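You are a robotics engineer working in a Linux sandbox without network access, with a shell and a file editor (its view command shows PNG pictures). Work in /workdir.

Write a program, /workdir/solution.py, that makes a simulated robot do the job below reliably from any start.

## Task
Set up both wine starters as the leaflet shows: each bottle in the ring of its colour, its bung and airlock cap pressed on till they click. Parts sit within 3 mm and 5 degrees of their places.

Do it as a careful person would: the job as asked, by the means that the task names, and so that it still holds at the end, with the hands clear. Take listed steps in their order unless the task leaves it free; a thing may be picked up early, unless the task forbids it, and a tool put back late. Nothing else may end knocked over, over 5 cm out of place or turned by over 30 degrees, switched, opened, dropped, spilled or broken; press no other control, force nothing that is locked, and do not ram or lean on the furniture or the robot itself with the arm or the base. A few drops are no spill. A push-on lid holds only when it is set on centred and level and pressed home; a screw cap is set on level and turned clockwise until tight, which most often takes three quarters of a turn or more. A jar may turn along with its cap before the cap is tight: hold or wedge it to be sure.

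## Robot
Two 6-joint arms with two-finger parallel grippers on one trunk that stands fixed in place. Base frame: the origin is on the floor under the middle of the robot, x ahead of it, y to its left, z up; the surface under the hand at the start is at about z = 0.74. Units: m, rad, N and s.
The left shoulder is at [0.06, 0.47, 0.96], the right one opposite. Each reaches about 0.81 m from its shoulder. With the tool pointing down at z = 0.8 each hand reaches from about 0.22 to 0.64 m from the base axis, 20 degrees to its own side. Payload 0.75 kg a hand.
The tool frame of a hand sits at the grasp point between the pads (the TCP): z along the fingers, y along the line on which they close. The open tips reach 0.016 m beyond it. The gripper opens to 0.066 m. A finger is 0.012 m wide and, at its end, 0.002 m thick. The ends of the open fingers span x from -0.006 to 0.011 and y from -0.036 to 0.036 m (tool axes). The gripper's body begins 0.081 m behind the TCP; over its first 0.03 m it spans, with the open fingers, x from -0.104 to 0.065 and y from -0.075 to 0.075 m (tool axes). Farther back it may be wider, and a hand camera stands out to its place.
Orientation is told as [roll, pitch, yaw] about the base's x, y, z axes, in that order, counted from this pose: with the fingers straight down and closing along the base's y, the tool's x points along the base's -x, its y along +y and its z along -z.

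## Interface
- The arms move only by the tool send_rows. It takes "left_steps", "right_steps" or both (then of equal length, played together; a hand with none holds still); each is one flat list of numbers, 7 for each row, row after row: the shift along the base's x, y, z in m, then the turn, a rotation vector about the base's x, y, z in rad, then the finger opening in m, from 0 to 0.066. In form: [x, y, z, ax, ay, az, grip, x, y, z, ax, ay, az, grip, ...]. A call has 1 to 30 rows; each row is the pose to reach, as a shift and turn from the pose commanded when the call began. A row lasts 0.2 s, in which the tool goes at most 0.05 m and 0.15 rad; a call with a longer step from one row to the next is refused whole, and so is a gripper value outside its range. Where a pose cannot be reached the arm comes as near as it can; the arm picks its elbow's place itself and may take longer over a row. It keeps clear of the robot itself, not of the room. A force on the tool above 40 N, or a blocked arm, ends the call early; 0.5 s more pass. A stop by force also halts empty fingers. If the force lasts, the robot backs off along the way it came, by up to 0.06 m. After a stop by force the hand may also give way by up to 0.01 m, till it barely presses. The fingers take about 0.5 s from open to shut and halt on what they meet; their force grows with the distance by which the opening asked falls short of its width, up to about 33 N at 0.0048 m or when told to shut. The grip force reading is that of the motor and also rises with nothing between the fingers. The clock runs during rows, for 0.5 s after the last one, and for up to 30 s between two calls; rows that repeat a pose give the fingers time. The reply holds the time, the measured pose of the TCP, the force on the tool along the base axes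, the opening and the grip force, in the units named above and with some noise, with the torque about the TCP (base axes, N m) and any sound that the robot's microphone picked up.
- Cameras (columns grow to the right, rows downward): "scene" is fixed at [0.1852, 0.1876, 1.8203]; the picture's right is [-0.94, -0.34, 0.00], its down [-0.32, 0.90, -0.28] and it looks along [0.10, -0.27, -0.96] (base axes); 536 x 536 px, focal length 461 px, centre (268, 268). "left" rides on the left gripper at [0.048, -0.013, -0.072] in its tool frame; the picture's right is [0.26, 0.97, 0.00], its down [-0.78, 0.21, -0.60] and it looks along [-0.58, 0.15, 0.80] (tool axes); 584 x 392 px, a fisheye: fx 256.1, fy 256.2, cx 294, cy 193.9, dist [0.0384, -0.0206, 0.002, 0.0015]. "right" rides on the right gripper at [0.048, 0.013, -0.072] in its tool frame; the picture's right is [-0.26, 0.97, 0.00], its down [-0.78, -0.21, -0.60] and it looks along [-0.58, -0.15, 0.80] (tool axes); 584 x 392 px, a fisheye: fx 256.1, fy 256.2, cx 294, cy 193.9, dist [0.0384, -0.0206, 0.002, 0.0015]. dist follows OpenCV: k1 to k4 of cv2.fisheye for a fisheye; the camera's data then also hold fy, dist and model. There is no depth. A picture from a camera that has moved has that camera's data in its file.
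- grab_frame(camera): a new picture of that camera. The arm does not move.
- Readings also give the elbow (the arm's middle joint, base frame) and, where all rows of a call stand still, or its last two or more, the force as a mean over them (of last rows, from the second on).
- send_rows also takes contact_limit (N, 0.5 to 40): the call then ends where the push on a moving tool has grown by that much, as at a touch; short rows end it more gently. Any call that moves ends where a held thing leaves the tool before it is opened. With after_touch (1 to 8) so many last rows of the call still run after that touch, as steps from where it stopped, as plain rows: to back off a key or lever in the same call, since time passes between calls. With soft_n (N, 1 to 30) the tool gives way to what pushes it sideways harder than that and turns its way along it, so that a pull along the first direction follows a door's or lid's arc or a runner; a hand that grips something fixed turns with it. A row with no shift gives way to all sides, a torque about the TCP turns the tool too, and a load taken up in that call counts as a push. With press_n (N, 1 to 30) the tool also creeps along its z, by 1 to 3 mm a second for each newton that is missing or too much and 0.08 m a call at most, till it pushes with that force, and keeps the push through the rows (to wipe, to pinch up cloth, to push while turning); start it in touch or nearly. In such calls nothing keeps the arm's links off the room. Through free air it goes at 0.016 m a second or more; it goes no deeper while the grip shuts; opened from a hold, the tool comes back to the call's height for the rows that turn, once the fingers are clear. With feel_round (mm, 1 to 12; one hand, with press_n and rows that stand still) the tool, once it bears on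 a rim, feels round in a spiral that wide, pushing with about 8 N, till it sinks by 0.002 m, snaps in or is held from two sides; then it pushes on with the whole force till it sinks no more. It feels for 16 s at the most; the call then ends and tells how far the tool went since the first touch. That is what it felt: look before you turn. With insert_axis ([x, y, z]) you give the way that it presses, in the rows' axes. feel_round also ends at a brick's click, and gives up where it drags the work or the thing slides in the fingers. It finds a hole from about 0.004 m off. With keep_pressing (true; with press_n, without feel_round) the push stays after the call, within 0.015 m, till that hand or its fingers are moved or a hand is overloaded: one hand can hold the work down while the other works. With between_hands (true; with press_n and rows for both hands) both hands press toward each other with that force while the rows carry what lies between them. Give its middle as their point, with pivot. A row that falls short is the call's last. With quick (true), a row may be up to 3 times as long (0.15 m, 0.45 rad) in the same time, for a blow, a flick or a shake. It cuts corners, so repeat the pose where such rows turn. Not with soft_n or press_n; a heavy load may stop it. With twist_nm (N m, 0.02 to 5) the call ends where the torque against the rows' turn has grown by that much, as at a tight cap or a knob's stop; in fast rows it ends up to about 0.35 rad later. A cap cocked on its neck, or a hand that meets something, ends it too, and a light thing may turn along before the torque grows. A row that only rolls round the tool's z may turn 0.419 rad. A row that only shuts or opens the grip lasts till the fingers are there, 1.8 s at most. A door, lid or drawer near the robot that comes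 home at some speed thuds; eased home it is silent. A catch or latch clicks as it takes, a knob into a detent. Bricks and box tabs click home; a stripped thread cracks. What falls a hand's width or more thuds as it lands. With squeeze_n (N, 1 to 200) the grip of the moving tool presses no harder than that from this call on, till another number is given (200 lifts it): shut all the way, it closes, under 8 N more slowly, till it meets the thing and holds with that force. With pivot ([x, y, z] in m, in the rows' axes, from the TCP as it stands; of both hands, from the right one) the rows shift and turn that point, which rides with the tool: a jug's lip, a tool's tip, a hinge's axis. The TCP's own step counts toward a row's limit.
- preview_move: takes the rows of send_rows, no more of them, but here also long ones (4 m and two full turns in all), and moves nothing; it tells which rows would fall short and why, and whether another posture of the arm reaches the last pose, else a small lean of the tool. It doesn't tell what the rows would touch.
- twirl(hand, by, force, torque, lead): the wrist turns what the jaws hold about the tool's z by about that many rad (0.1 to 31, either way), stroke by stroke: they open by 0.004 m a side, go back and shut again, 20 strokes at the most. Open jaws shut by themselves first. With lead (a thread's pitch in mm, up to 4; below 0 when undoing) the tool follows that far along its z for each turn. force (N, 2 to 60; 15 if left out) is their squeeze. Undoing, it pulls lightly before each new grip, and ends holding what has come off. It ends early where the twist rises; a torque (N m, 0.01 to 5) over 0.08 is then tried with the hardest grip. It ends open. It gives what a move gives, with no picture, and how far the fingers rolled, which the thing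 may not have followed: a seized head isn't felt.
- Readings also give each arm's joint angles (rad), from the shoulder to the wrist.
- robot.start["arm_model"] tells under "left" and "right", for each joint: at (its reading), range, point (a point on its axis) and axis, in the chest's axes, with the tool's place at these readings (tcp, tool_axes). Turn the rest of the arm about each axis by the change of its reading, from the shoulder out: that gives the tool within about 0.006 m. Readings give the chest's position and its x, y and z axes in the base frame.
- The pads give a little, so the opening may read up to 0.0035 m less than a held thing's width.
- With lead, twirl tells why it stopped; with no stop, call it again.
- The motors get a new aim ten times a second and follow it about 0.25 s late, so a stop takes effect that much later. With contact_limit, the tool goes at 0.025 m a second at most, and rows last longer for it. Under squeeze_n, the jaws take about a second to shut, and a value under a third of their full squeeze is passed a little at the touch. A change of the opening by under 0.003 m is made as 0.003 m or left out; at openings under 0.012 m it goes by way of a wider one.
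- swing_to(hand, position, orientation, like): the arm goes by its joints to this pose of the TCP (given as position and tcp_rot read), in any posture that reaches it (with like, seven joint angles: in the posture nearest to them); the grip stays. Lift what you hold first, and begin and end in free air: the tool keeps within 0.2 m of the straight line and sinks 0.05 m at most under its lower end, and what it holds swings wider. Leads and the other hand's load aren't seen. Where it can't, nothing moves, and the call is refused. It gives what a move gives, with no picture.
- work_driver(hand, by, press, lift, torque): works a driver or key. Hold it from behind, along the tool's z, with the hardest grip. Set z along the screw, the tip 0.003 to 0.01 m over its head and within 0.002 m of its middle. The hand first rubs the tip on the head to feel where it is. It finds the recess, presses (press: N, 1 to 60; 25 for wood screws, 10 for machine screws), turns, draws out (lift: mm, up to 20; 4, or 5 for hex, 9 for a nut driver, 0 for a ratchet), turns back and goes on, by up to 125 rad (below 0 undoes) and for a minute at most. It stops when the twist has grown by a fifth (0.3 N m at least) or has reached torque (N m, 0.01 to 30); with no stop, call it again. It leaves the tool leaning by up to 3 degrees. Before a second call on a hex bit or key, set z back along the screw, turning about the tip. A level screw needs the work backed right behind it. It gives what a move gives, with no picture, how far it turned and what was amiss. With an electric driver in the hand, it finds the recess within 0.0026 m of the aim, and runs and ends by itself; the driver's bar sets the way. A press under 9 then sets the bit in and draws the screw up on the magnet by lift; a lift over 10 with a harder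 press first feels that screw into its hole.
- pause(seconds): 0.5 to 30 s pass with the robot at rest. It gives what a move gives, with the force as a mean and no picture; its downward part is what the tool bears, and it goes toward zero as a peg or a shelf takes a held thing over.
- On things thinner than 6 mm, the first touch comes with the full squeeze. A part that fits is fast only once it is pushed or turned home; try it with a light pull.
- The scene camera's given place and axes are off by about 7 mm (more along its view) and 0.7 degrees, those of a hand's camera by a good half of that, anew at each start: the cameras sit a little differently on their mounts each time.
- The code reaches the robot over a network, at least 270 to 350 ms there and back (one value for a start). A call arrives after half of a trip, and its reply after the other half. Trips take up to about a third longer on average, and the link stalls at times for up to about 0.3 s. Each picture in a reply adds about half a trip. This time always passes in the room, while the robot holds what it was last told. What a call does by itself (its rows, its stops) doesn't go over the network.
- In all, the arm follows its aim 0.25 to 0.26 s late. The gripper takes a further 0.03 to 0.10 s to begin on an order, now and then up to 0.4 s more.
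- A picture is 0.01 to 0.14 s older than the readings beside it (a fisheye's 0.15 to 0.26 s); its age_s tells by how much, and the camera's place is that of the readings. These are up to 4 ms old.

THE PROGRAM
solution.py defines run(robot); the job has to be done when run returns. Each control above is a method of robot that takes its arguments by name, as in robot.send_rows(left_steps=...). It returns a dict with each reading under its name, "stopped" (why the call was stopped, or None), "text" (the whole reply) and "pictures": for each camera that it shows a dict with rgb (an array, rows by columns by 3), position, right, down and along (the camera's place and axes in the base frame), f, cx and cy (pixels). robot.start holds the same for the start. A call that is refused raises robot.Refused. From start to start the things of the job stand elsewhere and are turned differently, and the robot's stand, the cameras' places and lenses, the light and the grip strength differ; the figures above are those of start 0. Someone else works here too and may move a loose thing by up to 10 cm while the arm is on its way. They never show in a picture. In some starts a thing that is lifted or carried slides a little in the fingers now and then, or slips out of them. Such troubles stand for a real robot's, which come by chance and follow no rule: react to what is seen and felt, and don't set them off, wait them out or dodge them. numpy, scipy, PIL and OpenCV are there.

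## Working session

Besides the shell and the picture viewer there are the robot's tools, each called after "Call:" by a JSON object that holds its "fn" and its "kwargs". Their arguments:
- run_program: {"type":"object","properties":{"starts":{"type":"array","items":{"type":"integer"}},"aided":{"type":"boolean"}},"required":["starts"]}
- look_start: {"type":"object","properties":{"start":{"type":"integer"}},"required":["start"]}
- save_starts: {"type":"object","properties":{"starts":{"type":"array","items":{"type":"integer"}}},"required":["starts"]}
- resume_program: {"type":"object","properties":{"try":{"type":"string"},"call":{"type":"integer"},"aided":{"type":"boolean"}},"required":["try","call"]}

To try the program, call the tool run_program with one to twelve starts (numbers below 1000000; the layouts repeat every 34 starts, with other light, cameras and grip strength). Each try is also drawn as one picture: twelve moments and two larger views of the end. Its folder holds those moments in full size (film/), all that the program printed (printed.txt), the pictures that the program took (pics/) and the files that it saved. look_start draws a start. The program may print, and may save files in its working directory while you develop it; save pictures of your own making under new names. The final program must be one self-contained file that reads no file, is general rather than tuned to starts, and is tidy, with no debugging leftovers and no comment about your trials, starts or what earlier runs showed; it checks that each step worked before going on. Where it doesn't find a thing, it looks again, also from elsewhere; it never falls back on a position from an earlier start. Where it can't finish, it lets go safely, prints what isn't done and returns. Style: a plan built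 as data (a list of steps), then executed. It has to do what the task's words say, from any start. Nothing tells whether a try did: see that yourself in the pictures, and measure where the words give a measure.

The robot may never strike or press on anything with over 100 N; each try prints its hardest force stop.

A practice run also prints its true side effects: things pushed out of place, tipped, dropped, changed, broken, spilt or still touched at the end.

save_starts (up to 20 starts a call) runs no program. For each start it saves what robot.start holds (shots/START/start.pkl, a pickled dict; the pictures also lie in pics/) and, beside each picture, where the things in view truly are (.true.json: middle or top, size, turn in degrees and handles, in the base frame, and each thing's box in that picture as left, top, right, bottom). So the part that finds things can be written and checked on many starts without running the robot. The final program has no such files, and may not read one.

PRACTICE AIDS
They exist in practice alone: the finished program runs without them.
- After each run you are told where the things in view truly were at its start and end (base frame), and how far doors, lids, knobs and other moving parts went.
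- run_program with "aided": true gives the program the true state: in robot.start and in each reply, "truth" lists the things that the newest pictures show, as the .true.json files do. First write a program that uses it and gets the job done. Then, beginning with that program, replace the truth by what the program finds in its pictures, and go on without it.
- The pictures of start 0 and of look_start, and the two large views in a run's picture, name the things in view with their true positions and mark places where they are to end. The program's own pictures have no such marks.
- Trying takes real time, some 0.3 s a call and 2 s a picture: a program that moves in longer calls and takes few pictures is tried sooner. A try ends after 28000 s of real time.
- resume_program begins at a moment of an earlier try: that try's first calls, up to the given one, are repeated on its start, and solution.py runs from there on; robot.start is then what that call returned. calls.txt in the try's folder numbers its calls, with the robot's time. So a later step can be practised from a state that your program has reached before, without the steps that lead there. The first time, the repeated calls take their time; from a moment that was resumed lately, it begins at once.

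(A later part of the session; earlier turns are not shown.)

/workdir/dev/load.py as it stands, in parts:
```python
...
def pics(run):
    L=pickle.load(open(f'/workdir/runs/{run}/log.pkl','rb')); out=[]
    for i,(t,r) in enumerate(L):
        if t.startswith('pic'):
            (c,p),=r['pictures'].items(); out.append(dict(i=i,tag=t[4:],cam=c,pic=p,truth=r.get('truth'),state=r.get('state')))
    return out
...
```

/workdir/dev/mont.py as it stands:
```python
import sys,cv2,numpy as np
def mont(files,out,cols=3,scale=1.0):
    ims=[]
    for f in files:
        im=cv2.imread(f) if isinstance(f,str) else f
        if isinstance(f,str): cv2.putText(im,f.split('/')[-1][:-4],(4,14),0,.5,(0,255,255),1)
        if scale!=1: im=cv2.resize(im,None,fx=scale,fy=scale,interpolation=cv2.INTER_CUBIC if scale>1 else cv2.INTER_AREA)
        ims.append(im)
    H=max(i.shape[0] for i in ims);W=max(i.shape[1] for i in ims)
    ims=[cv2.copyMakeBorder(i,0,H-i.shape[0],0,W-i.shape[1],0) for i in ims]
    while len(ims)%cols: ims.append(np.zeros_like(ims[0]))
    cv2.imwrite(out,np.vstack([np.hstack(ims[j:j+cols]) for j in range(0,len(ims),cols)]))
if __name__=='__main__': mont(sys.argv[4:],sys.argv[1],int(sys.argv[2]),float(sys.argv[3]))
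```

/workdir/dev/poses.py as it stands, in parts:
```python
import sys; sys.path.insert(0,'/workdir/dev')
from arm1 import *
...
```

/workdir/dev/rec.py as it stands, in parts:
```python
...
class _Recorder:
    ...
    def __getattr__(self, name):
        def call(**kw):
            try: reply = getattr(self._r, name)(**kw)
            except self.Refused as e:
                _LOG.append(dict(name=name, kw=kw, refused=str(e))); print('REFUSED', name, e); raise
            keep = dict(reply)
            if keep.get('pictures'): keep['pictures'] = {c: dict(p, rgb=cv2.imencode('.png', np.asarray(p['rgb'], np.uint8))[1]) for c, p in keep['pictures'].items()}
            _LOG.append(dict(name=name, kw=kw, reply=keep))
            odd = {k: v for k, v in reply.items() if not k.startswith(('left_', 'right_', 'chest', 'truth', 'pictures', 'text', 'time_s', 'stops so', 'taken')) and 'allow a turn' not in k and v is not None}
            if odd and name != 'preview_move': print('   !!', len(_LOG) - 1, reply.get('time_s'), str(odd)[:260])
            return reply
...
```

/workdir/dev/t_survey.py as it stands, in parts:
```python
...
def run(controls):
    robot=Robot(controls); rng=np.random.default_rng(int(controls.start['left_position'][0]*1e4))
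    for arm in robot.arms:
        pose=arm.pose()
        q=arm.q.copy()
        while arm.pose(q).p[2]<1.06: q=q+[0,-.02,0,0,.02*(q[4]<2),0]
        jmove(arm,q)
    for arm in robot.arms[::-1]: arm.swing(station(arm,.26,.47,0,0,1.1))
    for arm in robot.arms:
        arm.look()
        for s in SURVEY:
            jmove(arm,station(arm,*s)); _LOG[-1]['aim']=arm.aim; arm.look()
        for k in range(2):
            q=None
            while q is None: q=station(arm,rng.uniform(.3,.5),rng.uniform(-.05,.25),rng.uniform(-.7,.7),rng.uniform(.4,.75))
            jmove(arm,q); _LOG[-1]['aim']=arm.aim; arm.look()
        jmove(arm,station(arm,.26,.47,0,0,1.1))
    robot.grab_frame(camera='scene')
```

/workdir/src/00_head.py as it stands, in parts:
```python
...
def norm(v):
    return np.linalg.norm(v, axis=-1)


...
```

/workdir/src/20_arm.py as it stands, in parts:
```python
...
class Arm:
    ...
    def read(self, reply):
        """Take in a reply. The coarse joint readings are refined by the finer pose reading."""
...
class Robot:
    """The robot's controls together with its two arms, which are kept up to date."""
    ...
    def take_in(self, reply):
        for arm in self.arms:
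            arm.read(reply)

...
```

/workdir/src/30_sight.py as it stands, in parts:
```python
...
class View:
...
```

Call:
{"fn": "run_program", "kwargs": {"starts": [0,6,7,8,20,23,29,31], "aided": true}}

```text
start 0: the program ran to its end; ended at 90 s after 45 calls; force stops 0; side effects: none; picture: runs/013_start0/film.png
truly, at the start (base frame, m): bottle board middle [0.399, -0.058, 0.756], turned 28.0 degrees; plum starter bottle middle [0.449, 0.349, 0.819], turned 39.0 degrees; airlock middle [0.286, -0.234, 0.779], turned -111.0 degrees; airlock bell middle [0.464, 0.117, 0.755], turned 177.0 degrees; apple starter bottle middle [0.409, 0.231, 0.819], turned -175.0 degrees; airlock middle [0.464, -0.456, 0.758], turned 16.0 degrees; airlock bell middle [0.345, -0.317, 0.755], turned -178.0 degrees; bored bung middle [0.233, 0.11, 0.754], turned 120.0 degrees; airlock cap middle [0.269, -0.4, 0.746], turned -110.0 degrees; bored bung middle [0.606, 0.184, 0.754], turned 100.0 degrees; airlock cap middle [0.625, -0.126, 0.746], turned 101.0 degrees; drilled block middle [0.45, -0.309, 0.754], turned -76.0 degrees
truly, at the end (base frame, m): bottle board middle [0.399, -0.058, 0.756], turned 28.0 degrees; plum starter bottle middle [0.449, 0.349, 0.819], turned 39.0 degrees; airlock middle [0.286, -0.234, 0.779], turned -111.0 degrees; airlock bell middle [0.464, 0.117, 0.755], turned 177.0 degrees; apple starter bottle middle [0.409, 0.231, 0.819], turned -175.0 degrees; airlock middle [0.464, -0.456, 0.758], turned 16.0 degrees; airlock bell middle [0.345, -0.317, 0.755], turned -178.0 degrees; bored bung middle [0.233, 0.11, 0.754], turned 120.0 degrees; airlock cap middle [0.269, -0.4, 0.746], turned -110.0 degrees; bored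 bung middle [0.606, 0.184, 0.754], turned 100.0 degrees; airlock cap middle [0.625, -0.126, 0.746], turned 101.0 degrees; drilled block middle [0.45, -0.309, 0.754], turned -76.0 degrees

start 6: the program ran to its end; ended at 92 s after 45 calls; force stops 0; side effects: none; picture: runs/013_start6/film.png
truly, at the start (base frame, m): bottle board middle [0.521, -0.04, 0.756], turned 156.0 degrees; plum starter bottle middle [0.621, 0.196, 0.819], turned 126.0 degrees; airlock middle [0.609, -0.42, 0.783], turned -19.0 degrees; airlock bell middle [0.392, -0.197, 0.755], turned -63.0 degrees; apple starter bottle middle [0.387, 0.395, 0.819], turned -42.0 degrees; airlock middle [0.53, -0.216, 0.779], turned 142.0 degrees; airlock bell middle [0.317, -0.152, 0.755], turned -141.0 degrees; bored bung middle [0.426, 0.196, 0.754], turned -32.0 degrees; airlock cap middle [0.322, -0.066, 0.746], turned 16.0 degrees; bored bung middle [0.461, 0.132, 0.754], turned -5.0 degrees; airlock cap middle [0.468, -0.339, 0.746], turned 126.0 degrees; drilled block middle [0.576, -0.364, 0.754], turned -91.0 degrees
truly, at the end (base frame, m): bottle board middle [0.521, -0.04, 0.756], turned 156.0 degrees; plum starter bottle middle [0.621, 0.196, 0.819], turned 126.0 degrees; airlock middle [0.609, -0.42, 0.783], turned -19.0 degrees; airlock bell middle [0.392, -0.197, 0.755], turned -63.0 degrees; apple starter bottle middle [0.387, 0.395, 0.819], turned -42.0 degrees; airlock middle [0.53, -0.216, 0.779], turned 142.0 degrees; airlock bell middle [0.317, -0.152, 0.755], turned -141.0 degrees; bored bung middle [0.426, 0.196, 0.754], turned -32.0 degrees; airlock cap middle [0.322, -0.066, 0.746], turned 16.0 degrees; bored bung middle [0.461, 0.132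, 0.754], turned -5.0 degrees; airlock cap middle [0.468, -0.339, 0.746], turned 126.0 degrees

start 7: the program ran to its end; ended at 88 s after 45 calls; force stops 0; side effects: none; picture: runs/013_start7/film.png
truly, at the start (base frame, m): bottle board middle [0.531, -0.026, 0.756], turned -112.0 degrees; plum starter bottle middle [0.335, 0.342, 0.819], turned -111.0 degrees; airlock middle [0.369, -0.014, 0.779], turned -31.0 degrees; airlock bell middle [0.402, -0.445, 0.755], turned -172.0 degrees; apple starter bottle middle [0.302, 0.066, 0.819], turned -174.0 degrees; airlock middle [0.58, -0.243, 0.779], turned -25.0 degrees; airlock bell middle [0.403, -0.232, 0.755], turned -180.0 degrees; bored bung middle [0.42, 0.196, 0.754], turned -94.0 degrees; airlock cap middle [0.352, -0.094, 0.746], turned -119.0 degrees; bored bung middle [0.632, 0.278, 0.754], turned -134.0 degrees; airlock cap middle [0.226, -0.119, 0.746], turned -163.0 degrees; drilled block middle [0.485, -0.275, 0.754], turned -90.0 degrees
truly, at the end (base frame, m): bottle board middle [0.531, -0.026, 0.756], turned -112.0 degrees; plum starter bottle middle [0.335, 0.342, 0.819], turned -111.0 degrees; airlock middle [0.369, -0.014, 0.779], turned -31.0 degrees; airlock bell middle [0.402, -0.445, 0.755], turned -172.0 degrees; apple starter bottle middle [0.302, 0.066, 0.819], turned -174.0 degrees; airlock middle [0.58, -0.243, 0.779], turned -25.0 degrees; airlock bell middle [0.403, -0.232, 0.755], turned -180.0 degrees; bored bung middle [0.42, 0.196, 0.754], turned -94.0 degrees; airlock cap middle [0.352, -0.094, 0.746], turned -119.0 degrees; bored bung middle [0.632, 0.278, 0.754], turned -134.0 degrees; airlock cap middle [0.226, -0.119, 0.746],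 turned -163.0 degrees
   !! 1 1.9 {'head pan, tilt': [-0.014, 0.848]}
   !! 2 3.7 {'head pan, tilt': [-0.014, 0.848]}
   !! 3 5.5 {'head pan, tilt': [-0.014, 0.848]}
   !! 4 7.5 {'head pan, tilt': [-0.014, 0.848]}
   !! 6 10.9 {'head pan, tilt': [-0.014, 0.848]}
   !! 8 15.6 {'head pan, tilt': [-0.014, 0.848]}
   !! 10 19.9 {'head pan, tilt': [-0.014, 0.848]}
   !! 12 23.1 {'head pan, tilt': [-0.014, 0.848]}
   !! 14 27.9 {'head pan, tilt': [-0.014, 0.848]}
   !! 16 31.2 {'head pan, tilt': [-0.014, 0.848]}
   !! 18 34.0 {'head pan, tilt': [-0.014, 0.848]}
   !! 20 38.3 {'head pan, tilt': [-0.014, 0.848]}
   !! 22 41.4 {'head pan, tilt': [-0.014, 0.848]}
   !! 24 46.4 {'head pan, tilt': [-0.014, 0.848]}
   !! 26 49.9 {'head pan, tilt': [-0.014, 0.848]}
   !! 28 54.5 {'head pan, tilt': [-0.014, 0.848]}
   !! 30 58.8 {'head pan, tilt': [-0.014, 0.848]}
   !! 32 62.0 {'head pan, tilt': [-0.014, 0.848]}
   !! 34 66.9 {'head pan, tilt': [-0.014, 0.848]}
   !! 36 70.1 {'head pan, tilt': [-0.014, 0.848]}
   !! 38 73.0 {'head pan, tilt': [-0.014, 0.848]}
   !! 40 78.2 {'head pan, tilt': [-0.014, 0.848]}
   !! 42 81.5 {'head pan, tilt': [-0.014, 0.848]}
   !! 44 87.1 {'head pan, tilt': [-0.014, 0.848]}

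start 8: the program ran to its end; ended at 91 s after 45 calls; force stops 0; side effects: none; picture: runs/013_start8/film.png
truly, at the start (base frame, m): bottle board middle [0.34, 0.018, 0.756], turned -94.0 degrees; plum starter bottle middle [0.531, 0.388, 0.819], turned -28.0 degrees; airlock middle [0.473, -0.145, 0.779], turned 73.0 degrees; airlock bell middle [0.264, -0.41, 0.755], turned 57.0 degrees; apple starter bottle middle [0.491, 0.212, 0.819], turned 163.0 degrees; airlock middle [0.485, 0.069, 0.779], turned -74.0 degrees; airlock bell middle [0.546, -0.425, 0.755], turned -66.0 degrees; bored bung middle [0.341, 0.264, 0.754], turned -4.0 degrees; airlock cap middle [0.263, -0.333, 0.746], turned 172.0 degrees; bored bung middle [0.214, 0.003, 0.754], turned -95.0 degrees; airlock cap middle [0.525, -0.262, 0.746], turned 149.0 degrees; drilled block middle [0.435, -0.275, 0.754], turned -90.0 degrees
truly, at the end (base frame, m): bottle board middle [0.34, 0.018, 0.756], turned -94.0 degrees; plum starter bottle middle [0.531, 0.388, 0.819], turned -28.0 degrees; airlock middle [0.473, -0.145, 0.779], turned 73.0 degrees; airlock bell middle [0.264, -0.41, 0.755], turned 57.0 degrees; apple starter bottle middle [0.491, 0.212, 0.819], turned 163.0 degrees; airlock middle [0.485, 0.069, 0.779], turned -74.0 degrees; airlock bell middle [0.546, -0.425, 0.755], turned -66.0 degrees; bored bung middle [0.341, 0.264, 0.754], turned -4.0 degrees; airlock cap middle [0.263, -0.333, 0.746], turned 172.0 degrees; bored bung middle [0.214, 0.003, 0.754], turned -95.0 degrees; airlock cap middle [0.525, -0.262, 0.746], turned 149.0 degrees; drilled block middle [0.435, -0.275, 0.754], turned -90.0 degrees

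start 20: the program ran to its end; ended at 89 s after 45 calls; force stops 0; side effects: none; picture: runs/013_start20/film.png
truly, at the start (base frame, m): bottle board middle [0.409, 0.056, 0.756], turned -78.0 degrees; plum starter bottle middle [0.244, 0.093, 0.819], turned -96.0 degrees; airlock middle [0.595, -0.308, 0.779], turned 101.0 degrees; airlock bell middle [0.319, -0.168, 0.755], turned -48.0 degrees; apple starter bottle middle [0.341, 0.29, 0.819], turned 147.0 degrees; airlock middle [0.265, -0.19, 0.779], turned 104.0 degrees; airlock bell middle [0.689, -0.168, 0.755], turned 177.0 degrees; bored bung middle [0.563, 0.241, 0.754], turned -16.0 degrees; airlock cap middle [0.428, -0.392, 0.746], turned -141.0 degrees; bored bung middle [0.254, -0.07, 0.754], turned 78.0 degrees; airlock cap middle [0.246, -0.385, 0.746], turned 175.0 degrees; drilled block middle [0.485, -0.275, 0.754], turned -90.0 degrees; starters leaflet middle [0.725, 0.089, 0.873], turned -90.0 degrees
truly, at the end (base frame, m): bottle board middle [0.409, 0.056, 0.756], turned -78.0 degrees; plum starter bottle middle [0.244, 0.093, 0.819], turned -96.0 degrees; airlock middle [0.595, -0.308, 0.779], turned 101.0 degrees; airlock bell middle [0.319, -0.168, 0.755], turned -48.0 degrees; apple starter bottle middle [0.341, 0.29, 0.819], turned 147.0 degrees; airlock middle [0.265, -0.19, 0.779], turned 104.0 degrees; airlock bell middle [0.689, -0.168, 0.755], turned 177.0 degrees; bored bung middle [0.563, 0.241, 0.754], turned -16.0 degrees; airlock cap middle [0.428, -0.392, 0.746], turned -141.0 degrees; bored bung middle [0.254, -0.07, 0.754], turned 78.0 degrees; airlock cap middle [0.246, -0.385, 0.746], turned 175.0 degrees

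start 23: the program ran to its end; ended at 87 s after 45 calls; force stops 0; side effects: none; picture: runs/013_start23/film.png
truly, at the start (base frame, m): bottle board middle [0.552, 0.095, 0.756], turned 5.0 degrees; plum starter bottle middle [0.522, 0.252, 0.819], turned -19.0 degrees; airlock middle [0.474, -0.173, 0.779], turned -86.0 degrees; airlock bell middle [0.484, -0.388, 0.755], turned -20.0 degrees; apple starter bottle middle [0.34, 0.042, 0.819], turned 127.0 degrees; airlock middle [0.591, -0.143, 0.779], turned -41.0 degrees; airlock bell middle [0.71, -0.333, 0.755], turned 127.0 degrees; bored bung middle [0.429, 0.289, 0.754], turned 103.0 degrees; airlock cap middle [0.37, -0.232, 0.746], turned 93.0 degrees; bored bung middle [0.463, -0.019, 0.754], turned 7.0 degrees; airlock cap middle [0.42, -0.307, 0.746], turned 179.0 degrees; drilled block middle [0.535, -0.275, 0.754], turned -90.0 degrees
truly, at the end (base frame, m): bottle board middle [0.552, 0.095, 0.756], turned 5.0 degrees; plum starter bottle middle [0.522, 0.252, 0.819], turned -19.0 degrees; airlock middle [0.474, -0.173, 0.779], turned -86.0 degrees; airlock bell middle [0.484, -0.388, 0.755], turned -20.0 degrees; apple starter bottle middle [0.34, 0.042, 0.819], turned 127.0 degrees; airlock middle [0.591, -0.143, 0.779], turned -41.0 degrees; airlock bell middle [0.71, -0.333, 0.755], turned 127.0 degrees; bored bung middle [0.429, 0.289, 0.754], turned 103.0 degrees; airlock cap middle [0.37, -0.232, 0.746], turned 93.0 degrees; bored bung middle [0.463, -0.019, 0.754], turned 7.0 degrees; airlock cap middle [0.42, -0.307, 0.746], turned 179.0 degrees

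start 29: the program ran to its end; ended at 88 s after 45 calls; force stops 0; side effects: none; picture: runs/013_start29/film.png
truly, at the start (base frame, m): bottle board middle [0.357, -0.074, 0.756], turned -91.0 degrees; plum starter bottle middle [0.49, -0.002, 0.819], turned -12.0 degrees; airlock middle [0.556, -0.321, 0.779], turned 13.0 degrees; airlock bell middle [0.251, -0.285, 0.755], turned 107.0 degrees; apple starter bottle middle [0.407, 0.27, 0.819], turned -142.0 degrees; airlock middle [0.328, -0.325, 0.779], turned -179.0 degrees; airlock bell middle [0.524, -0.091, 0.755], turned -152.0 degrees; bored bung middle [0.22, 0.044, 0.754], turned -172.0 degrees; airlock cap middle [0.492, -0.195, 0.746], turned 68.0 degrees; bored bung middle [0.295, 0.145, 0.754], turned -151.0 degrees; airlock cap middle [0.333, -0.471, 0.746], turned -176.0 degrees; drilled block middle [0.435, -0.325, 0.754], turned -90.0 degrees; starters leaflet middle [0.705, -0.171, 0.873], turned -87.0 degrees
truly, at the end (base frame, m): bottle board middle [0.357, -0.074, 0.756], turned -91.0 degrees; plum starter bottle middle [0.49, -0.002, 0.819], turned -12.0 degrees; airlock middle [0.556, -0.321, 0.779], turned 13.0 degrees; airlock bell middle [0.251, -0.285, 0.755], turned 107.0 degrees; apple starter bottle middle [0.407, 0.27, 0.819], turned -142.0 degrees; airlock middle [0.328, -0.325, 0.779], turned -179.0 degrees; airlock bell middle [0.524, -0.091, 0.755], turned -152.0 degrees; bored bung middle [0.22, 0.044, 0.754], turned -172.0 degrees; airlock cap middle [0.492, -0.195, 0.746], turned 68.0 degrees; bored bung middle [0.295, 0.145, 0.754], turned -151.0 degrees; airlock cap middle [0.333, -0.471, 0.746], turned -176.0 degrees; drilled block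 middle [0.435, -0.325, 0.754], turned -90.0 degrees

start 31: the program ran to its end; ended at 91 s after 45 calls; force stops 0; side effects: none; picture: runs/013_start31/film.png
truly, at the start (base frame, m): bottle board middle [0.384, -0.026, 0.756], turned -88.0 degrees; plum starter bottle middle [0.524, 0.154, 0.819], turned 54.0 degrees; airlock middle [0.304, -0.312, 0.779], turned 152.0 degrees; airlock bell middle [0.236, 0.176, 0.755], turned 127.0 degrees; apple starter bottle middle [0.219, 0.382, 0.819], turned -114.0 degrees; airlock middle [0.281, -0.097, 0.779], turned -113.0 degrees; airlock bell middle [0.53, -0.057, 0.755], turned 31.0 degrees; bored bung middle [0.446, 0.246, 0.754], turned 96.0 degrees; airlock cap middle [0.499, -0.407, 0.746], turned 4.0 degrees; bored bung middle [0.34, 0.152, 0.754], turned -78.0 degrees; airlock cap middle [0.327, -0.389, 0.746], turned -78.0 degrees; drilled block middle [0.435, -0.275, 0.754], turned -90.0 degrees; starters leaflet middle [0.711, 0.015, 0.873], turned -92.0 degrees
truly, at the end (base frame, m): bottle board middle [0.384, -0.026, 0.756], turned -88.0 degrees; plum starter bottle middle [0.524, 0.154, 0.819], turned 54.0 degrees; airlock middle [0.304, -0.312, 0.779], turned 152.0 degrees; airlock bell middle [0.236, 0.176, 0.755], turned 127.0 degrees; apple starter bottle middle [0.219, 0.382, 0.819], turned -114.0 degrees; airlock middle [0.281, -0.097, 0.779], turned -113.0 degrees; airlock bell middle [0.53, -0.057, 0.755], turned 31.0 degrees; bored bung middle [0.446, 0.246, 0.754], turned 96.0 degrees; airlock cap middle [0.499, -0.407, 0.746], turned 4.0 degrees; bored bung middle [0.34, 0.152, 0.754], turned -78.0 degrees; airlock cap middle [0.327, -0.389, 0.746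], turned -78.0 degrees; drilled block middle [0.435, -0.275, 0.754], turned -90.0 degrees
```

```bash
cd /workdir; sed -i "s/'stops so', 'taken'))/'stops so', 'taken', 'head pan'))/" dev/rec.py; cat > dev/lab.py <<'E'
"""offline access to recorded runs"""
import sys,pickle,glob,numpy as np,cv2,time
sys.path.insert(0,'/workdir/dev')
from mont import mont
np.set_printoptions(precision=2,suppress=True,linewidth=200)
import types
S=types.ModuleType('S'); sys.modules['S']=S
for f in sorted(glob.glob('/workdir/src/*.py')): exec(compile(open(f).read(),f,'exec'),S.__dict__)
def load(run):
    L=pickle.load(open(glob.glob(f'/workdir/runs/{run}/log.pkl')[0],'rb'))
    for e in L[1:]:
        for p in (e.get('reply',{}).get('pictures') or {}).values(): p['rgb']=cv2.imdecode(p['rgb'],1)
    return L
class Fake:
    class Refused(Exception): pass
    def __init__(s,L): s.start=L[0]['reply']
def views(run):
    L=load(run); robot=S.Robot(Fake(L)); V=[]; truth={}
    for i,e in enumerate(L):
        r=e.get('reply') or {}
        if 'left_position' in r: robot.take_in(r)
        for t in r.get('truth') or []:
            if not any(u['name']==t['name'] and np.linalg.norm(np.subtract(u['centre'],t['centre']))<.01 for u in truth.values()): truth[len(truth)]=t
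        if e['name']=='grab_frame' and e['kw']['camera'] in('left','right'):
            c=e['kw']['camera']; v=S.View(r['pictures'][c],robot.arms[c=='right']); v.index=i; v.truth=r.get('truth'); v.raw=r['pictures'][c]['rgb']; V.append(v)
    return robot,V,list(truth.values()),L
def bgr(v): return np.ascontiguousarray(v.raw[:,:,::-1])
SURVEYS=['012_start25','012_start3']+[f'013_start{i}' for i in(0,6,7,8,20,23,29,31)]
E
python - <<'E'
import sys; sys.path.insert(0,'dev')
from lab import *
r,V,T,L=views('013_start20'); ims=[bgr(v) for v in V[1:8]+V[11:16]]
mont(ims,'v/m.png',4,.72)
print(load('013_start7')[0]['reply']['pictures'].keys())
E
```

```text
dict_keys(['scene', 'right', 'left'])
```

View /workdir/v/m.png

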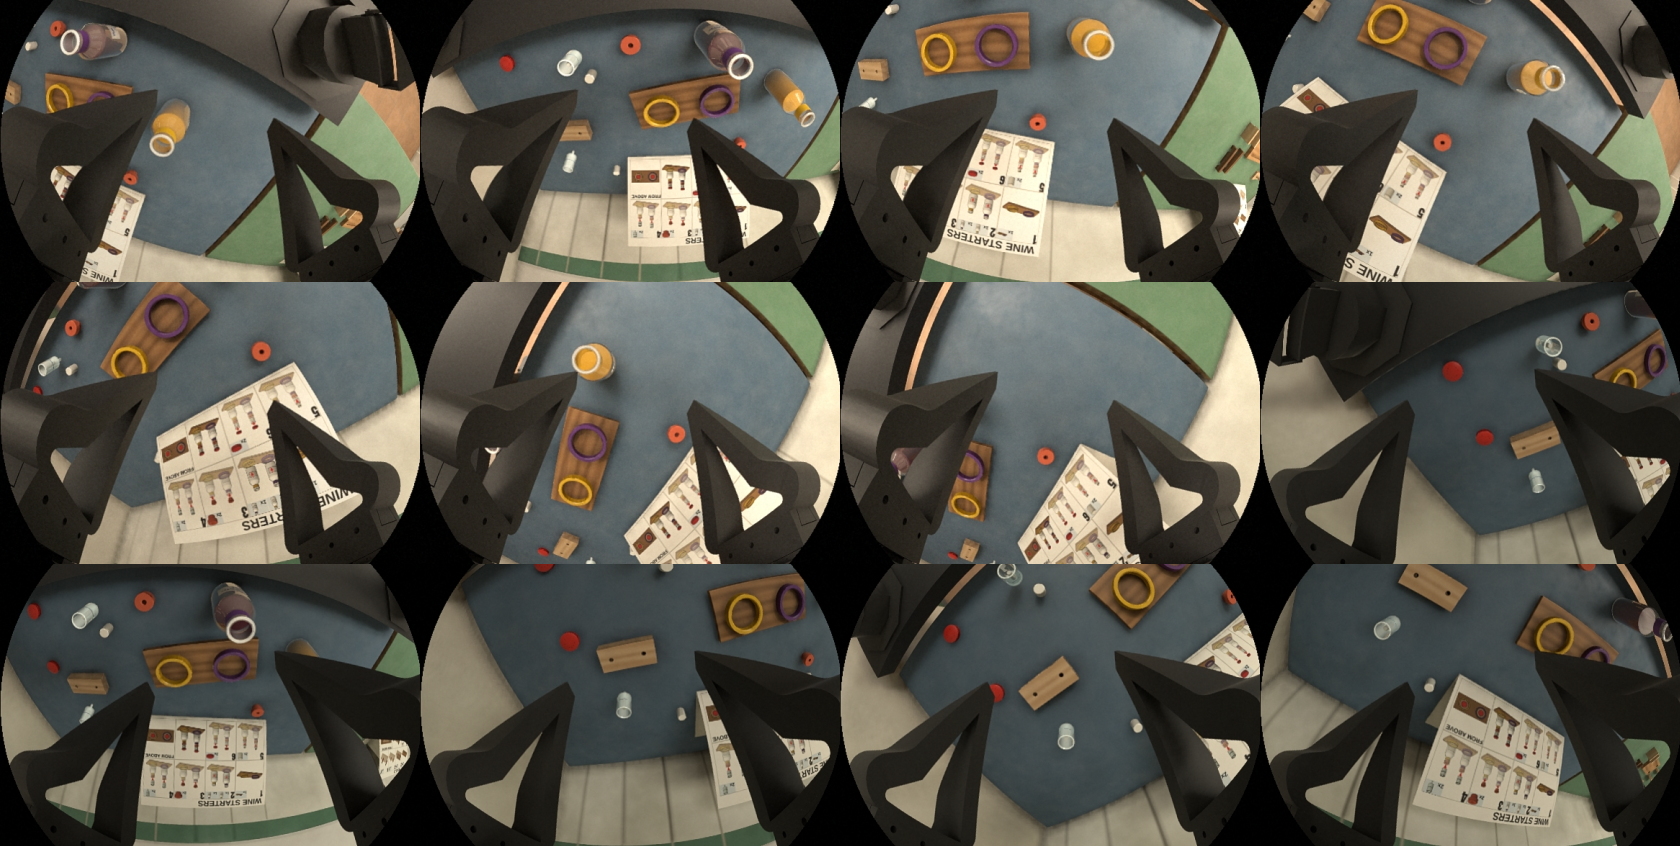

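```bash
cd /workdir && ls && ls src dev runs shots && cat src/00_head.py src/20_arm.py src/30_sight.py
```

```text
dev
pics
runs
shots
solution.py
src
start0
v
dev:
an1.py
arm1.py
base0.py
cal1.py
cal2.py
cal2_007_start19_left.pkl
cal2_007_start19_right.pkl
cal2_007_start24_left.pkl
cal2_007_start24_right.pkl
cal2_007_start42_left.pkl
cal2_007_start42_right.pkl
cal3.py
cal_007_start19.pkl
cal_007_start24.pkl
cal_007_start42.pkl
dyn1.py
dyn2.py
dyn3.py
dyn4.py
fing.py
kin0.py
lab.py
lay.py
load.py
mont.py
poses.py
rec.py
sag.py
show.py
t_survey.py
vis0.py
zoom.py

runs:
002_start1
004_start12
005_start24
006_start24
007_start19
007_start24
007_start42
008_start19
009_start24
010_start24
011_start24
012_start0
012_start25
012_start3
013_start0
013_start20
013_start23
013_start29
013_start31
013_start6
013_start7
013_start8

shots:
0
1
10
11
12
13
14
15
16
17
18
19
2
20
21
22
23
24
25
26
27
28
29
3
30
31
32
33
4
5
6
7
8
9

src:
00_head.py
20_arm.py
30_sight.py
"""Set up two wine starters: bottle, bung, airlock, bell and cap in each ring of the board.

The hand cameras survey the table and calibrate the arms. Each part is then found by fitting its
outline, gripped, aligned over its seat while the other hand watches, put in and checked.
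Lengths are in metres and angles in radians; poses are in the base frame unless said otherwise.
"""
import itertools
from dataclasses import dataclass, field, replace

import cv2
import numpy as np
from scipy import ndimage
from scipy.optimize import least_squares
from scipy.spatial.transform import Rotation

MM = 0.001
DEG = np.pi / 180
UP = np.array([0.0, 0.0, 1.0])
TABLE = 0.74


class Trouble(Exception):
    """A step went wrong in a way that calls for a new look and another try."""


# ---------------------------------------------------------------- geometry

def norm(v):
    return np.linalg.norm(v, axis=-1)


def unit(v):
    v = np.asarray(v, float)
    return v / (norm(v)[..., None] + 1e-12)


def turn(rotvec):
    return Rotation.from_rotvec(rotvec).as_matrix()


def rotvec(matrix):
    return Rotation.from_matrix(matrix).as_rotvec()


def about_z(angle):
    c, s = np.cos(angle), np.sin(angle)
    return np.array([[c, -s, 0], [s, c, 0], [0, 0, 1]])


def about_y(angle):
    c, s = np.cos(angle), np.sin(angle)
    return np.array([[c, 0, s], [0, 1, 0], [-s, 0, c]])


def angle_between(a, b):
    return np.arctan2(norm(np.cross(a, b)), np.dot(a, b))


def turn_onto(a, b):
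    """The smallest rotation that takes direction a to direction b."""
    side = np.cross(a, b)
    if norm(side) < 1e-9:
        side = np.cross(a, [0.6, 0.8, 0.1])
    return turn(unit(side) * angle_between(a, b))


def bearing(v):
    return np.arctan2(v[1], v[0])


def level(v):
    """The horizontal part of a vector."""
    return v * np.array([1.0, 1.0, 0.0])


def grid(*axes):
    """All combinations of the values, one per row."""
    return np.stack(np.meshgrid(*axes, indexing="ij"), -1).reshape(-1, len(axes))


@dataclass(frozen=True, eq=False)
class Pose:
    """A position and a rotation; the @ operator chains poses or carries points."""
    p: np.ndarray
    R: np.ndarray = field(default_factory=lambda: np.eye(3))

    def __matmul__(self, other):
        if isinstance(other, Pose):
            return Pose(self.p + self.R @ other.p, self.R @ other.R)
        return np.asarray(other) @ self.R.T + self.p

    @property
    def axis(self):
        return self.R[:, 2]

    def inverse(self):
        return Pose(-self.R.T @ self.p, self.R.T)

    def shifted(self, shift):
        return Pose(self.p + shift, self.R)

    def turned(self, rotation, pivot):
        return Pose(pivot + rotation @ (self.p - pivot), rotation @ self.R)

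    def nudged(self, change):
        """Shifted by the first three numbers and turned by the last three, in its own axes."""
        return self @ Pose(np.asarray(change[:3]), turn(change[3:]))


# ---------------------------------------------------------------- arms

FINGERS_DOWN = np.diag([-1.0, 1.0, -1.0])
UPPER_ARM, ELBOW_BEND, FOREARM, HAND = np.hypot(0.3, 0.06), np.arctan2(0.06, 0.3), 0.3, 0.1997
JOINT_SIGNS = {"left": np.array([-1, 1, 1, -1, 1, -1]), "right": np.ones(6)}
# The joints are kept clear of their ends and of the stretched elbow and wrist.
JOINTS_LOW = np.array([-2.6, -1.6, 0.48, -2.8, 0.3, -2.85])
JOINTS_HIGH = np.array([2.6, 1.15, 2.85, 2.8, 2.12, 2.85])
FRICTION = np.array([4.5, 9.0, 6.0, 2.0, 2.0, 2.0]) * 1e-3  # lag of a joint behind its aim
SOFTNESS = np.array([4.3, 4.3, 3.6, 13.0, 13.0, 40.0]) * 1e-3  # rad per N m
LINK_WEIGHTS = (5.0, 4.5, 2.0, 0.7)  # N at the elbow, the wrist, the TCP and the hand's back
OPEN = 0.066


def tool_axes(yaw, pitch):
    """Fingers down, swung forward by the pitch and then turned by the yaw."""
    return about_z(yaw) @ about_y(-pitch) @ FINGERS_DOWN


class Arm:
    """One arm with its hand camera. Joint angles are as the motors read them, poses are true."""

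    def __init__(self, robot, side):
        self.robot, self.side = robot, side
        start = robot.start
        self.shoulder = np.round(start["chest position"], 3) + start["arm_model"][side]["point"][1]
        self.errors = np.zeros(9)  # six joint offsets, then the flex of three links
        self.bias = np.zeros(6)
        self.opening, self.payload = OPEN, 0.0
        self.read(start)
        self.aim = self.q + self.droop(self.q)
        self.mount = self.chain(self.q)[0].inverse() @ camera_pose(start["pictures"][side])

    def chain(self, q):
        """The tool pose, the joint axes and a point on each axis, for exact joint angles."""
        waist = about_z(q[0])
        elbow = self.shoulder + UPPER_ARM * waist @ about_y(q[1] + ELBOW_BEND)[:, 2]
        forearm = waist @ about_y(q[1] + q[2])
        wrist = elbow + FOREARM * forearm[:, 2]
        rolled = forearm @ about_z(q[3])
        hand = rolled @ about_y(q[4]) @ about_z(q[5])
        axes = np.array([UP, waist[:, 1], waist[:, 1], forearm[:, 2], rolled[:, 1], hand[:, 2]])
        points = np.array([self.shoulder, self.shoulder, elbow, wrist, wrist, wrist])
        return Pose(wrist + HAND * hand[:, 2], hand), axes, points

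    def jacobian(self, q, point=None):
        tool, axes, points = self.chain(q)
        return np.hstack([np.cross(axes, (tool.p if point is None else point) - points), axes]).T

    def gravity(self, q):
        """The torque of the arm's and the payload's weight on each joint."""
        tool, axes, points = self.chain(q)
        places = np.array([points[2], points[3], tool.p, tool @ [-0.1, 0, -0.1]])
        weights = np.tile(np.add(LINK_WEIGHTS, [0, 0, self.payload, 0]), (6, 1))
        weights[2:, 0] = 0
        arms = weights @ places - weights.sum(1)[:, None] * points
        return arms[:, 0] * axes[:, 1] - arms[:, 1] * axes[:, 0]

    def droop(self, q):
        """What has to be added to a joint's aim for it to stand at q."""
        return self.bias - SOFTNESS * self.gravity(q)

    def deviation(self, q, errors=None):
        """By how much the true joint angles differ from their readings."""
        errors = self.errors if errors is None else errors
        return errors[:6] + self.gravity(q) * [0, errors[6], errors[7], errors[8], errors[8], 0]

    def pose(self, q=None, errors=None):
        q = self.q if q is None else q
        return self.chain(q + self.deviation(q, errors))[0]

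    def solve(self, pose):
        """The joint readings for a tool pose, or None where the arm cannot take it well."""
        wrist = pose.p - HAND * pose.axis - self.shoulder
        cosine = (wrist @ wrist - UPPER_ARM ** 2 - FOREARM ** 2) / (2 * UPPER_ARM * FOREARM)
        if abs(cosine) > 1:
            return None
        bend, waist = np.arccos(cosine), bearing(wrist)
        lean = np.arctan2(np.hypot(wrist[0], wrist[1]), wrist[2]) - ELBOW_BEND
        lean -= np.arctan2(FOREARM * np.sin(bend), UPPER_ARM + FOREARM * cosine)
        rest = (about_z(waist) @ about_y(lean + bend + ELBOW_BEND)).T @ pose.R
        q = np.array([waist, lean, bend + ELBOW_BEND, bearing(rest[:, 2]),
                      np.arccos(np.clip(rest[2, 2], -1, 1)), np.arctan2(rest[2, 1], -rest[2, 0])])
        q -= self.deviation(q)
        return q if np.all((q > JOINTS_LOW) & (q < JOINTS_HIGH)) else None

    def heading(self, point):
        return bearing(point - self.shoulder)

    def read(self, reply):
        """Take in a reply. The coarse joint readings are refined by the finer pose reading."""
        q = np.delete(reply[self.side + "_joint angles"], 2) * JOINT_SIGNS[self.side]
        tool = self.chain(q)[0]
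        axes = Rotation.from_euler("xyz", reply[self.side + "_tcp_rot"]).as_matrix() @ FINGERS_DOWN
        miss = np.r_[reply[self.side + "_position"] - tool.p, rotvec(axes @ tool.R.T)]
        self.q = q + self.joint_step(q, miss, [0.1 * MM] * 3 + [1.5e-3] * 3, 0.55e-3)
        self.gap = reply[self.side + "_finger_gap"]
        self.force = np.array(reply[self.side + "_force"])

    def joint_step(self, q, miss, miss_spread, joint_spread, point=None):
        """The joint motion that best makes up for a miss in position and rotation."""
        jacobian = self.jacobian(q, point)
        weighted = jacobian.T / np.square(miss_spread)
        stiffness = np.eye(6) / np.square(joint_spread)
        return np.linalg.solve(weighted @ jacobian + stiffness, weighted @ miss)

    def rows(self, aims):
        start = self.chain(self.aim)[0]
        poses = [self.chain(aim)[0] for aim in aims]
        return [float(value) for pose in poses
                for value in (*(pose.p - start.p), *rotvec(pose.R @ start.R.T), self.opening)]

    def send(self, aims, **options):
        """Play joint aims, one per row, and return what was heard meanwhile."""
        heard = ""
        for first in range(0, len(aims), 30):
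            batch = aims[first:first + 30]
            reply = self.robot.send_rows(**{self.side + "_steps": self.rows(batch)}, **options)
            self.robot.take_in(reply)
            heard += str(reply.get("heard") or "")
            self.aim = batch[-1]
            if reply["stopped"] or any("out of reach" in key for key in reply):
                self.aim = self.q.copy()
                raise Trouble(f"the {self.side} arm stopped: {reply['stopped'] or 'out of reach'}")
        return heard

    def follow(self, path, speed=1.0):
        """Run smoothly through closely spaced joint positions, ahead of friction and droop."""
        path = np.array([self.q, *path])
        poses = [self.chain(q)[0] for q in path]
        lengths = [max(norm(b.p - a.p) / 0.03, norm(rotvec(b.R @ a.R.T)) / 0.09, step / 0.12, 1e-6)
                   for a, b, step in zip(poses, poses[1:], np.abs(np.diff(path, axis=0)).max(1))]
        marks = np.r_[0, np.cumsum(lengths)] / speed
        count = int(marks[-1] + 3)
        pace = np.minimum(np.minimum(np.arange(count), np.arange(count)[::-1]) + 0.6, 2.6)
        stops = np.cumsum(pace) / pace.sum() * marks[-1]
        aims, way, last = [], np.zeros(6), self.q
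        for q in np.array([np.interp(stops, marks, joint) for joint in path.T]).T:
            moving = np.abs(q - last) > 1e-3
            way, last = np.where(moving, np.sign(q - last), way), np.where(moving, q, last)
            aims.append(q + self.droop(q) + way * FRICTION)
        self.send(aims + aims[-1:])
        self.bias += 0.3 * np.clip(path[-1] - self.q, -0.015, 0.015) * np.abs(way)

    def line(self, start, goal):
        """Joint positions along a straight move of the tool, or None if it cannot be made."""
        twist = rotvec(goal.R @ start.R.T)
        count = int(max(norm(goal.p - start.p) / 0.015, norm(twist) / 0.08) + 1)
        path = [self.solve(Pose(start.p + share * (goal.p - start.p), turn(share * twist) @ start.R))
                for share in np.arange(1, count + 1) / count]
        if any(q is None for q in path) or (count > 1 and np.abs(np.diff(path, axis=0)).max() > 0.6):
            return None
        return path

    def glide(self, goal, speed=0.4):
        path = self.line(self.pose(), goal)
        if path is None:
            raise Trouble(f"the {self.side} arm cannot make a move")
        self.follow(path, speed)

    def settle(self, goal, tolerance, point=(0, 0, 0), tries=8):
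        """Edge a point of the tool to its goal; in height, thrice the tolerance will do."""
        for attempt in range(tries + 1):
            pose = self.pose()
            miss = np.r_[goal @ point - pose @ point, rotvec(goal.R @ pose.R.T)]
            close = norm(miss[:3] * [1, 1, 1 / 3]) < tolerance and norm(miss[3:]) < 1.0 * DEG
            if close or attempt == tries:
                return close
            self.step(self.joint_step(self.q, miss, [0.15 * MM, 0.15 * MM, 0.4 * MM] + [5e-3] * 3,
                                      4e-3, pose @ point))

    def step(self, change):
        """Make a small joint motion and learn from how it came out."""
        before, goal = self.q, self.q + change
        way = np.sign(change) * (np.abs(change) > 0.6e-3)
        heard = self.send([goal + self.droop(goal) + way * FRICTION] * 2)
        stuck = (self.q - before) * way < 0.3 * np.abs(change)
        self.bias += 0.35 * (goal - self.q) + 0.15 * stuck * way * FRICTION
        return heard

    def grip(self, opening, squeeze=200):
        self.opening = opening
        return self.send([self.q + self.droop(self.q)] * 3, squeeze_n=squeeze)

    def swing(self, q):
        """Go by the joints to an absolute position, which also renews the commanded pose."""
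        aim = q + self.droop(q)
        pose = self.chain(aim)[0]
        self.robot.take_in(self.robot.swing_to(
            hand=self.side, position=pose.p.tolist(),
            orientation=Rotation.from_matrix(pose.R @ FINGERS_DOWN).as_euler("xyz").tolist(),
            like=np.insert(aim * JOINT_SIGNS[self.side], 2, 0).tolist()))
        self.aim = aim

    def look(self):
        return View(self.robot.grab_frame(camera=self.side)["pictures"][self.side], self)


class Robot:
    """The robot's controls together with its two arms, which are kept up to date."""

    def __init__(self, controls):
        self.controls = controls
        self.arms = [Arm(self, side) for side in ("left", "right")]

    def __getattr__(self, name):
        return getattr(self.controls, name)

    def take_in(self, reply):
        for arm in self.arms:
            arm.read(reply)

    def other(self, arm):
        return self.arms[arm is self.arms[0]]


# ---------------------------------------------------------------- pictures

def camera_pose(picture):
    axes = np.column_stack([picture["right"], picture["down"], picture["along"]])
    return Pose(np.array(picture["position"], float), Rotation.from_matrix(axes).as_matrix())


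class View:
    def __init__(self, picture, arm):
        self.picture, self.arm, self.q, self.gap = picture, arm, arm.q.copy(), arm.gap
```

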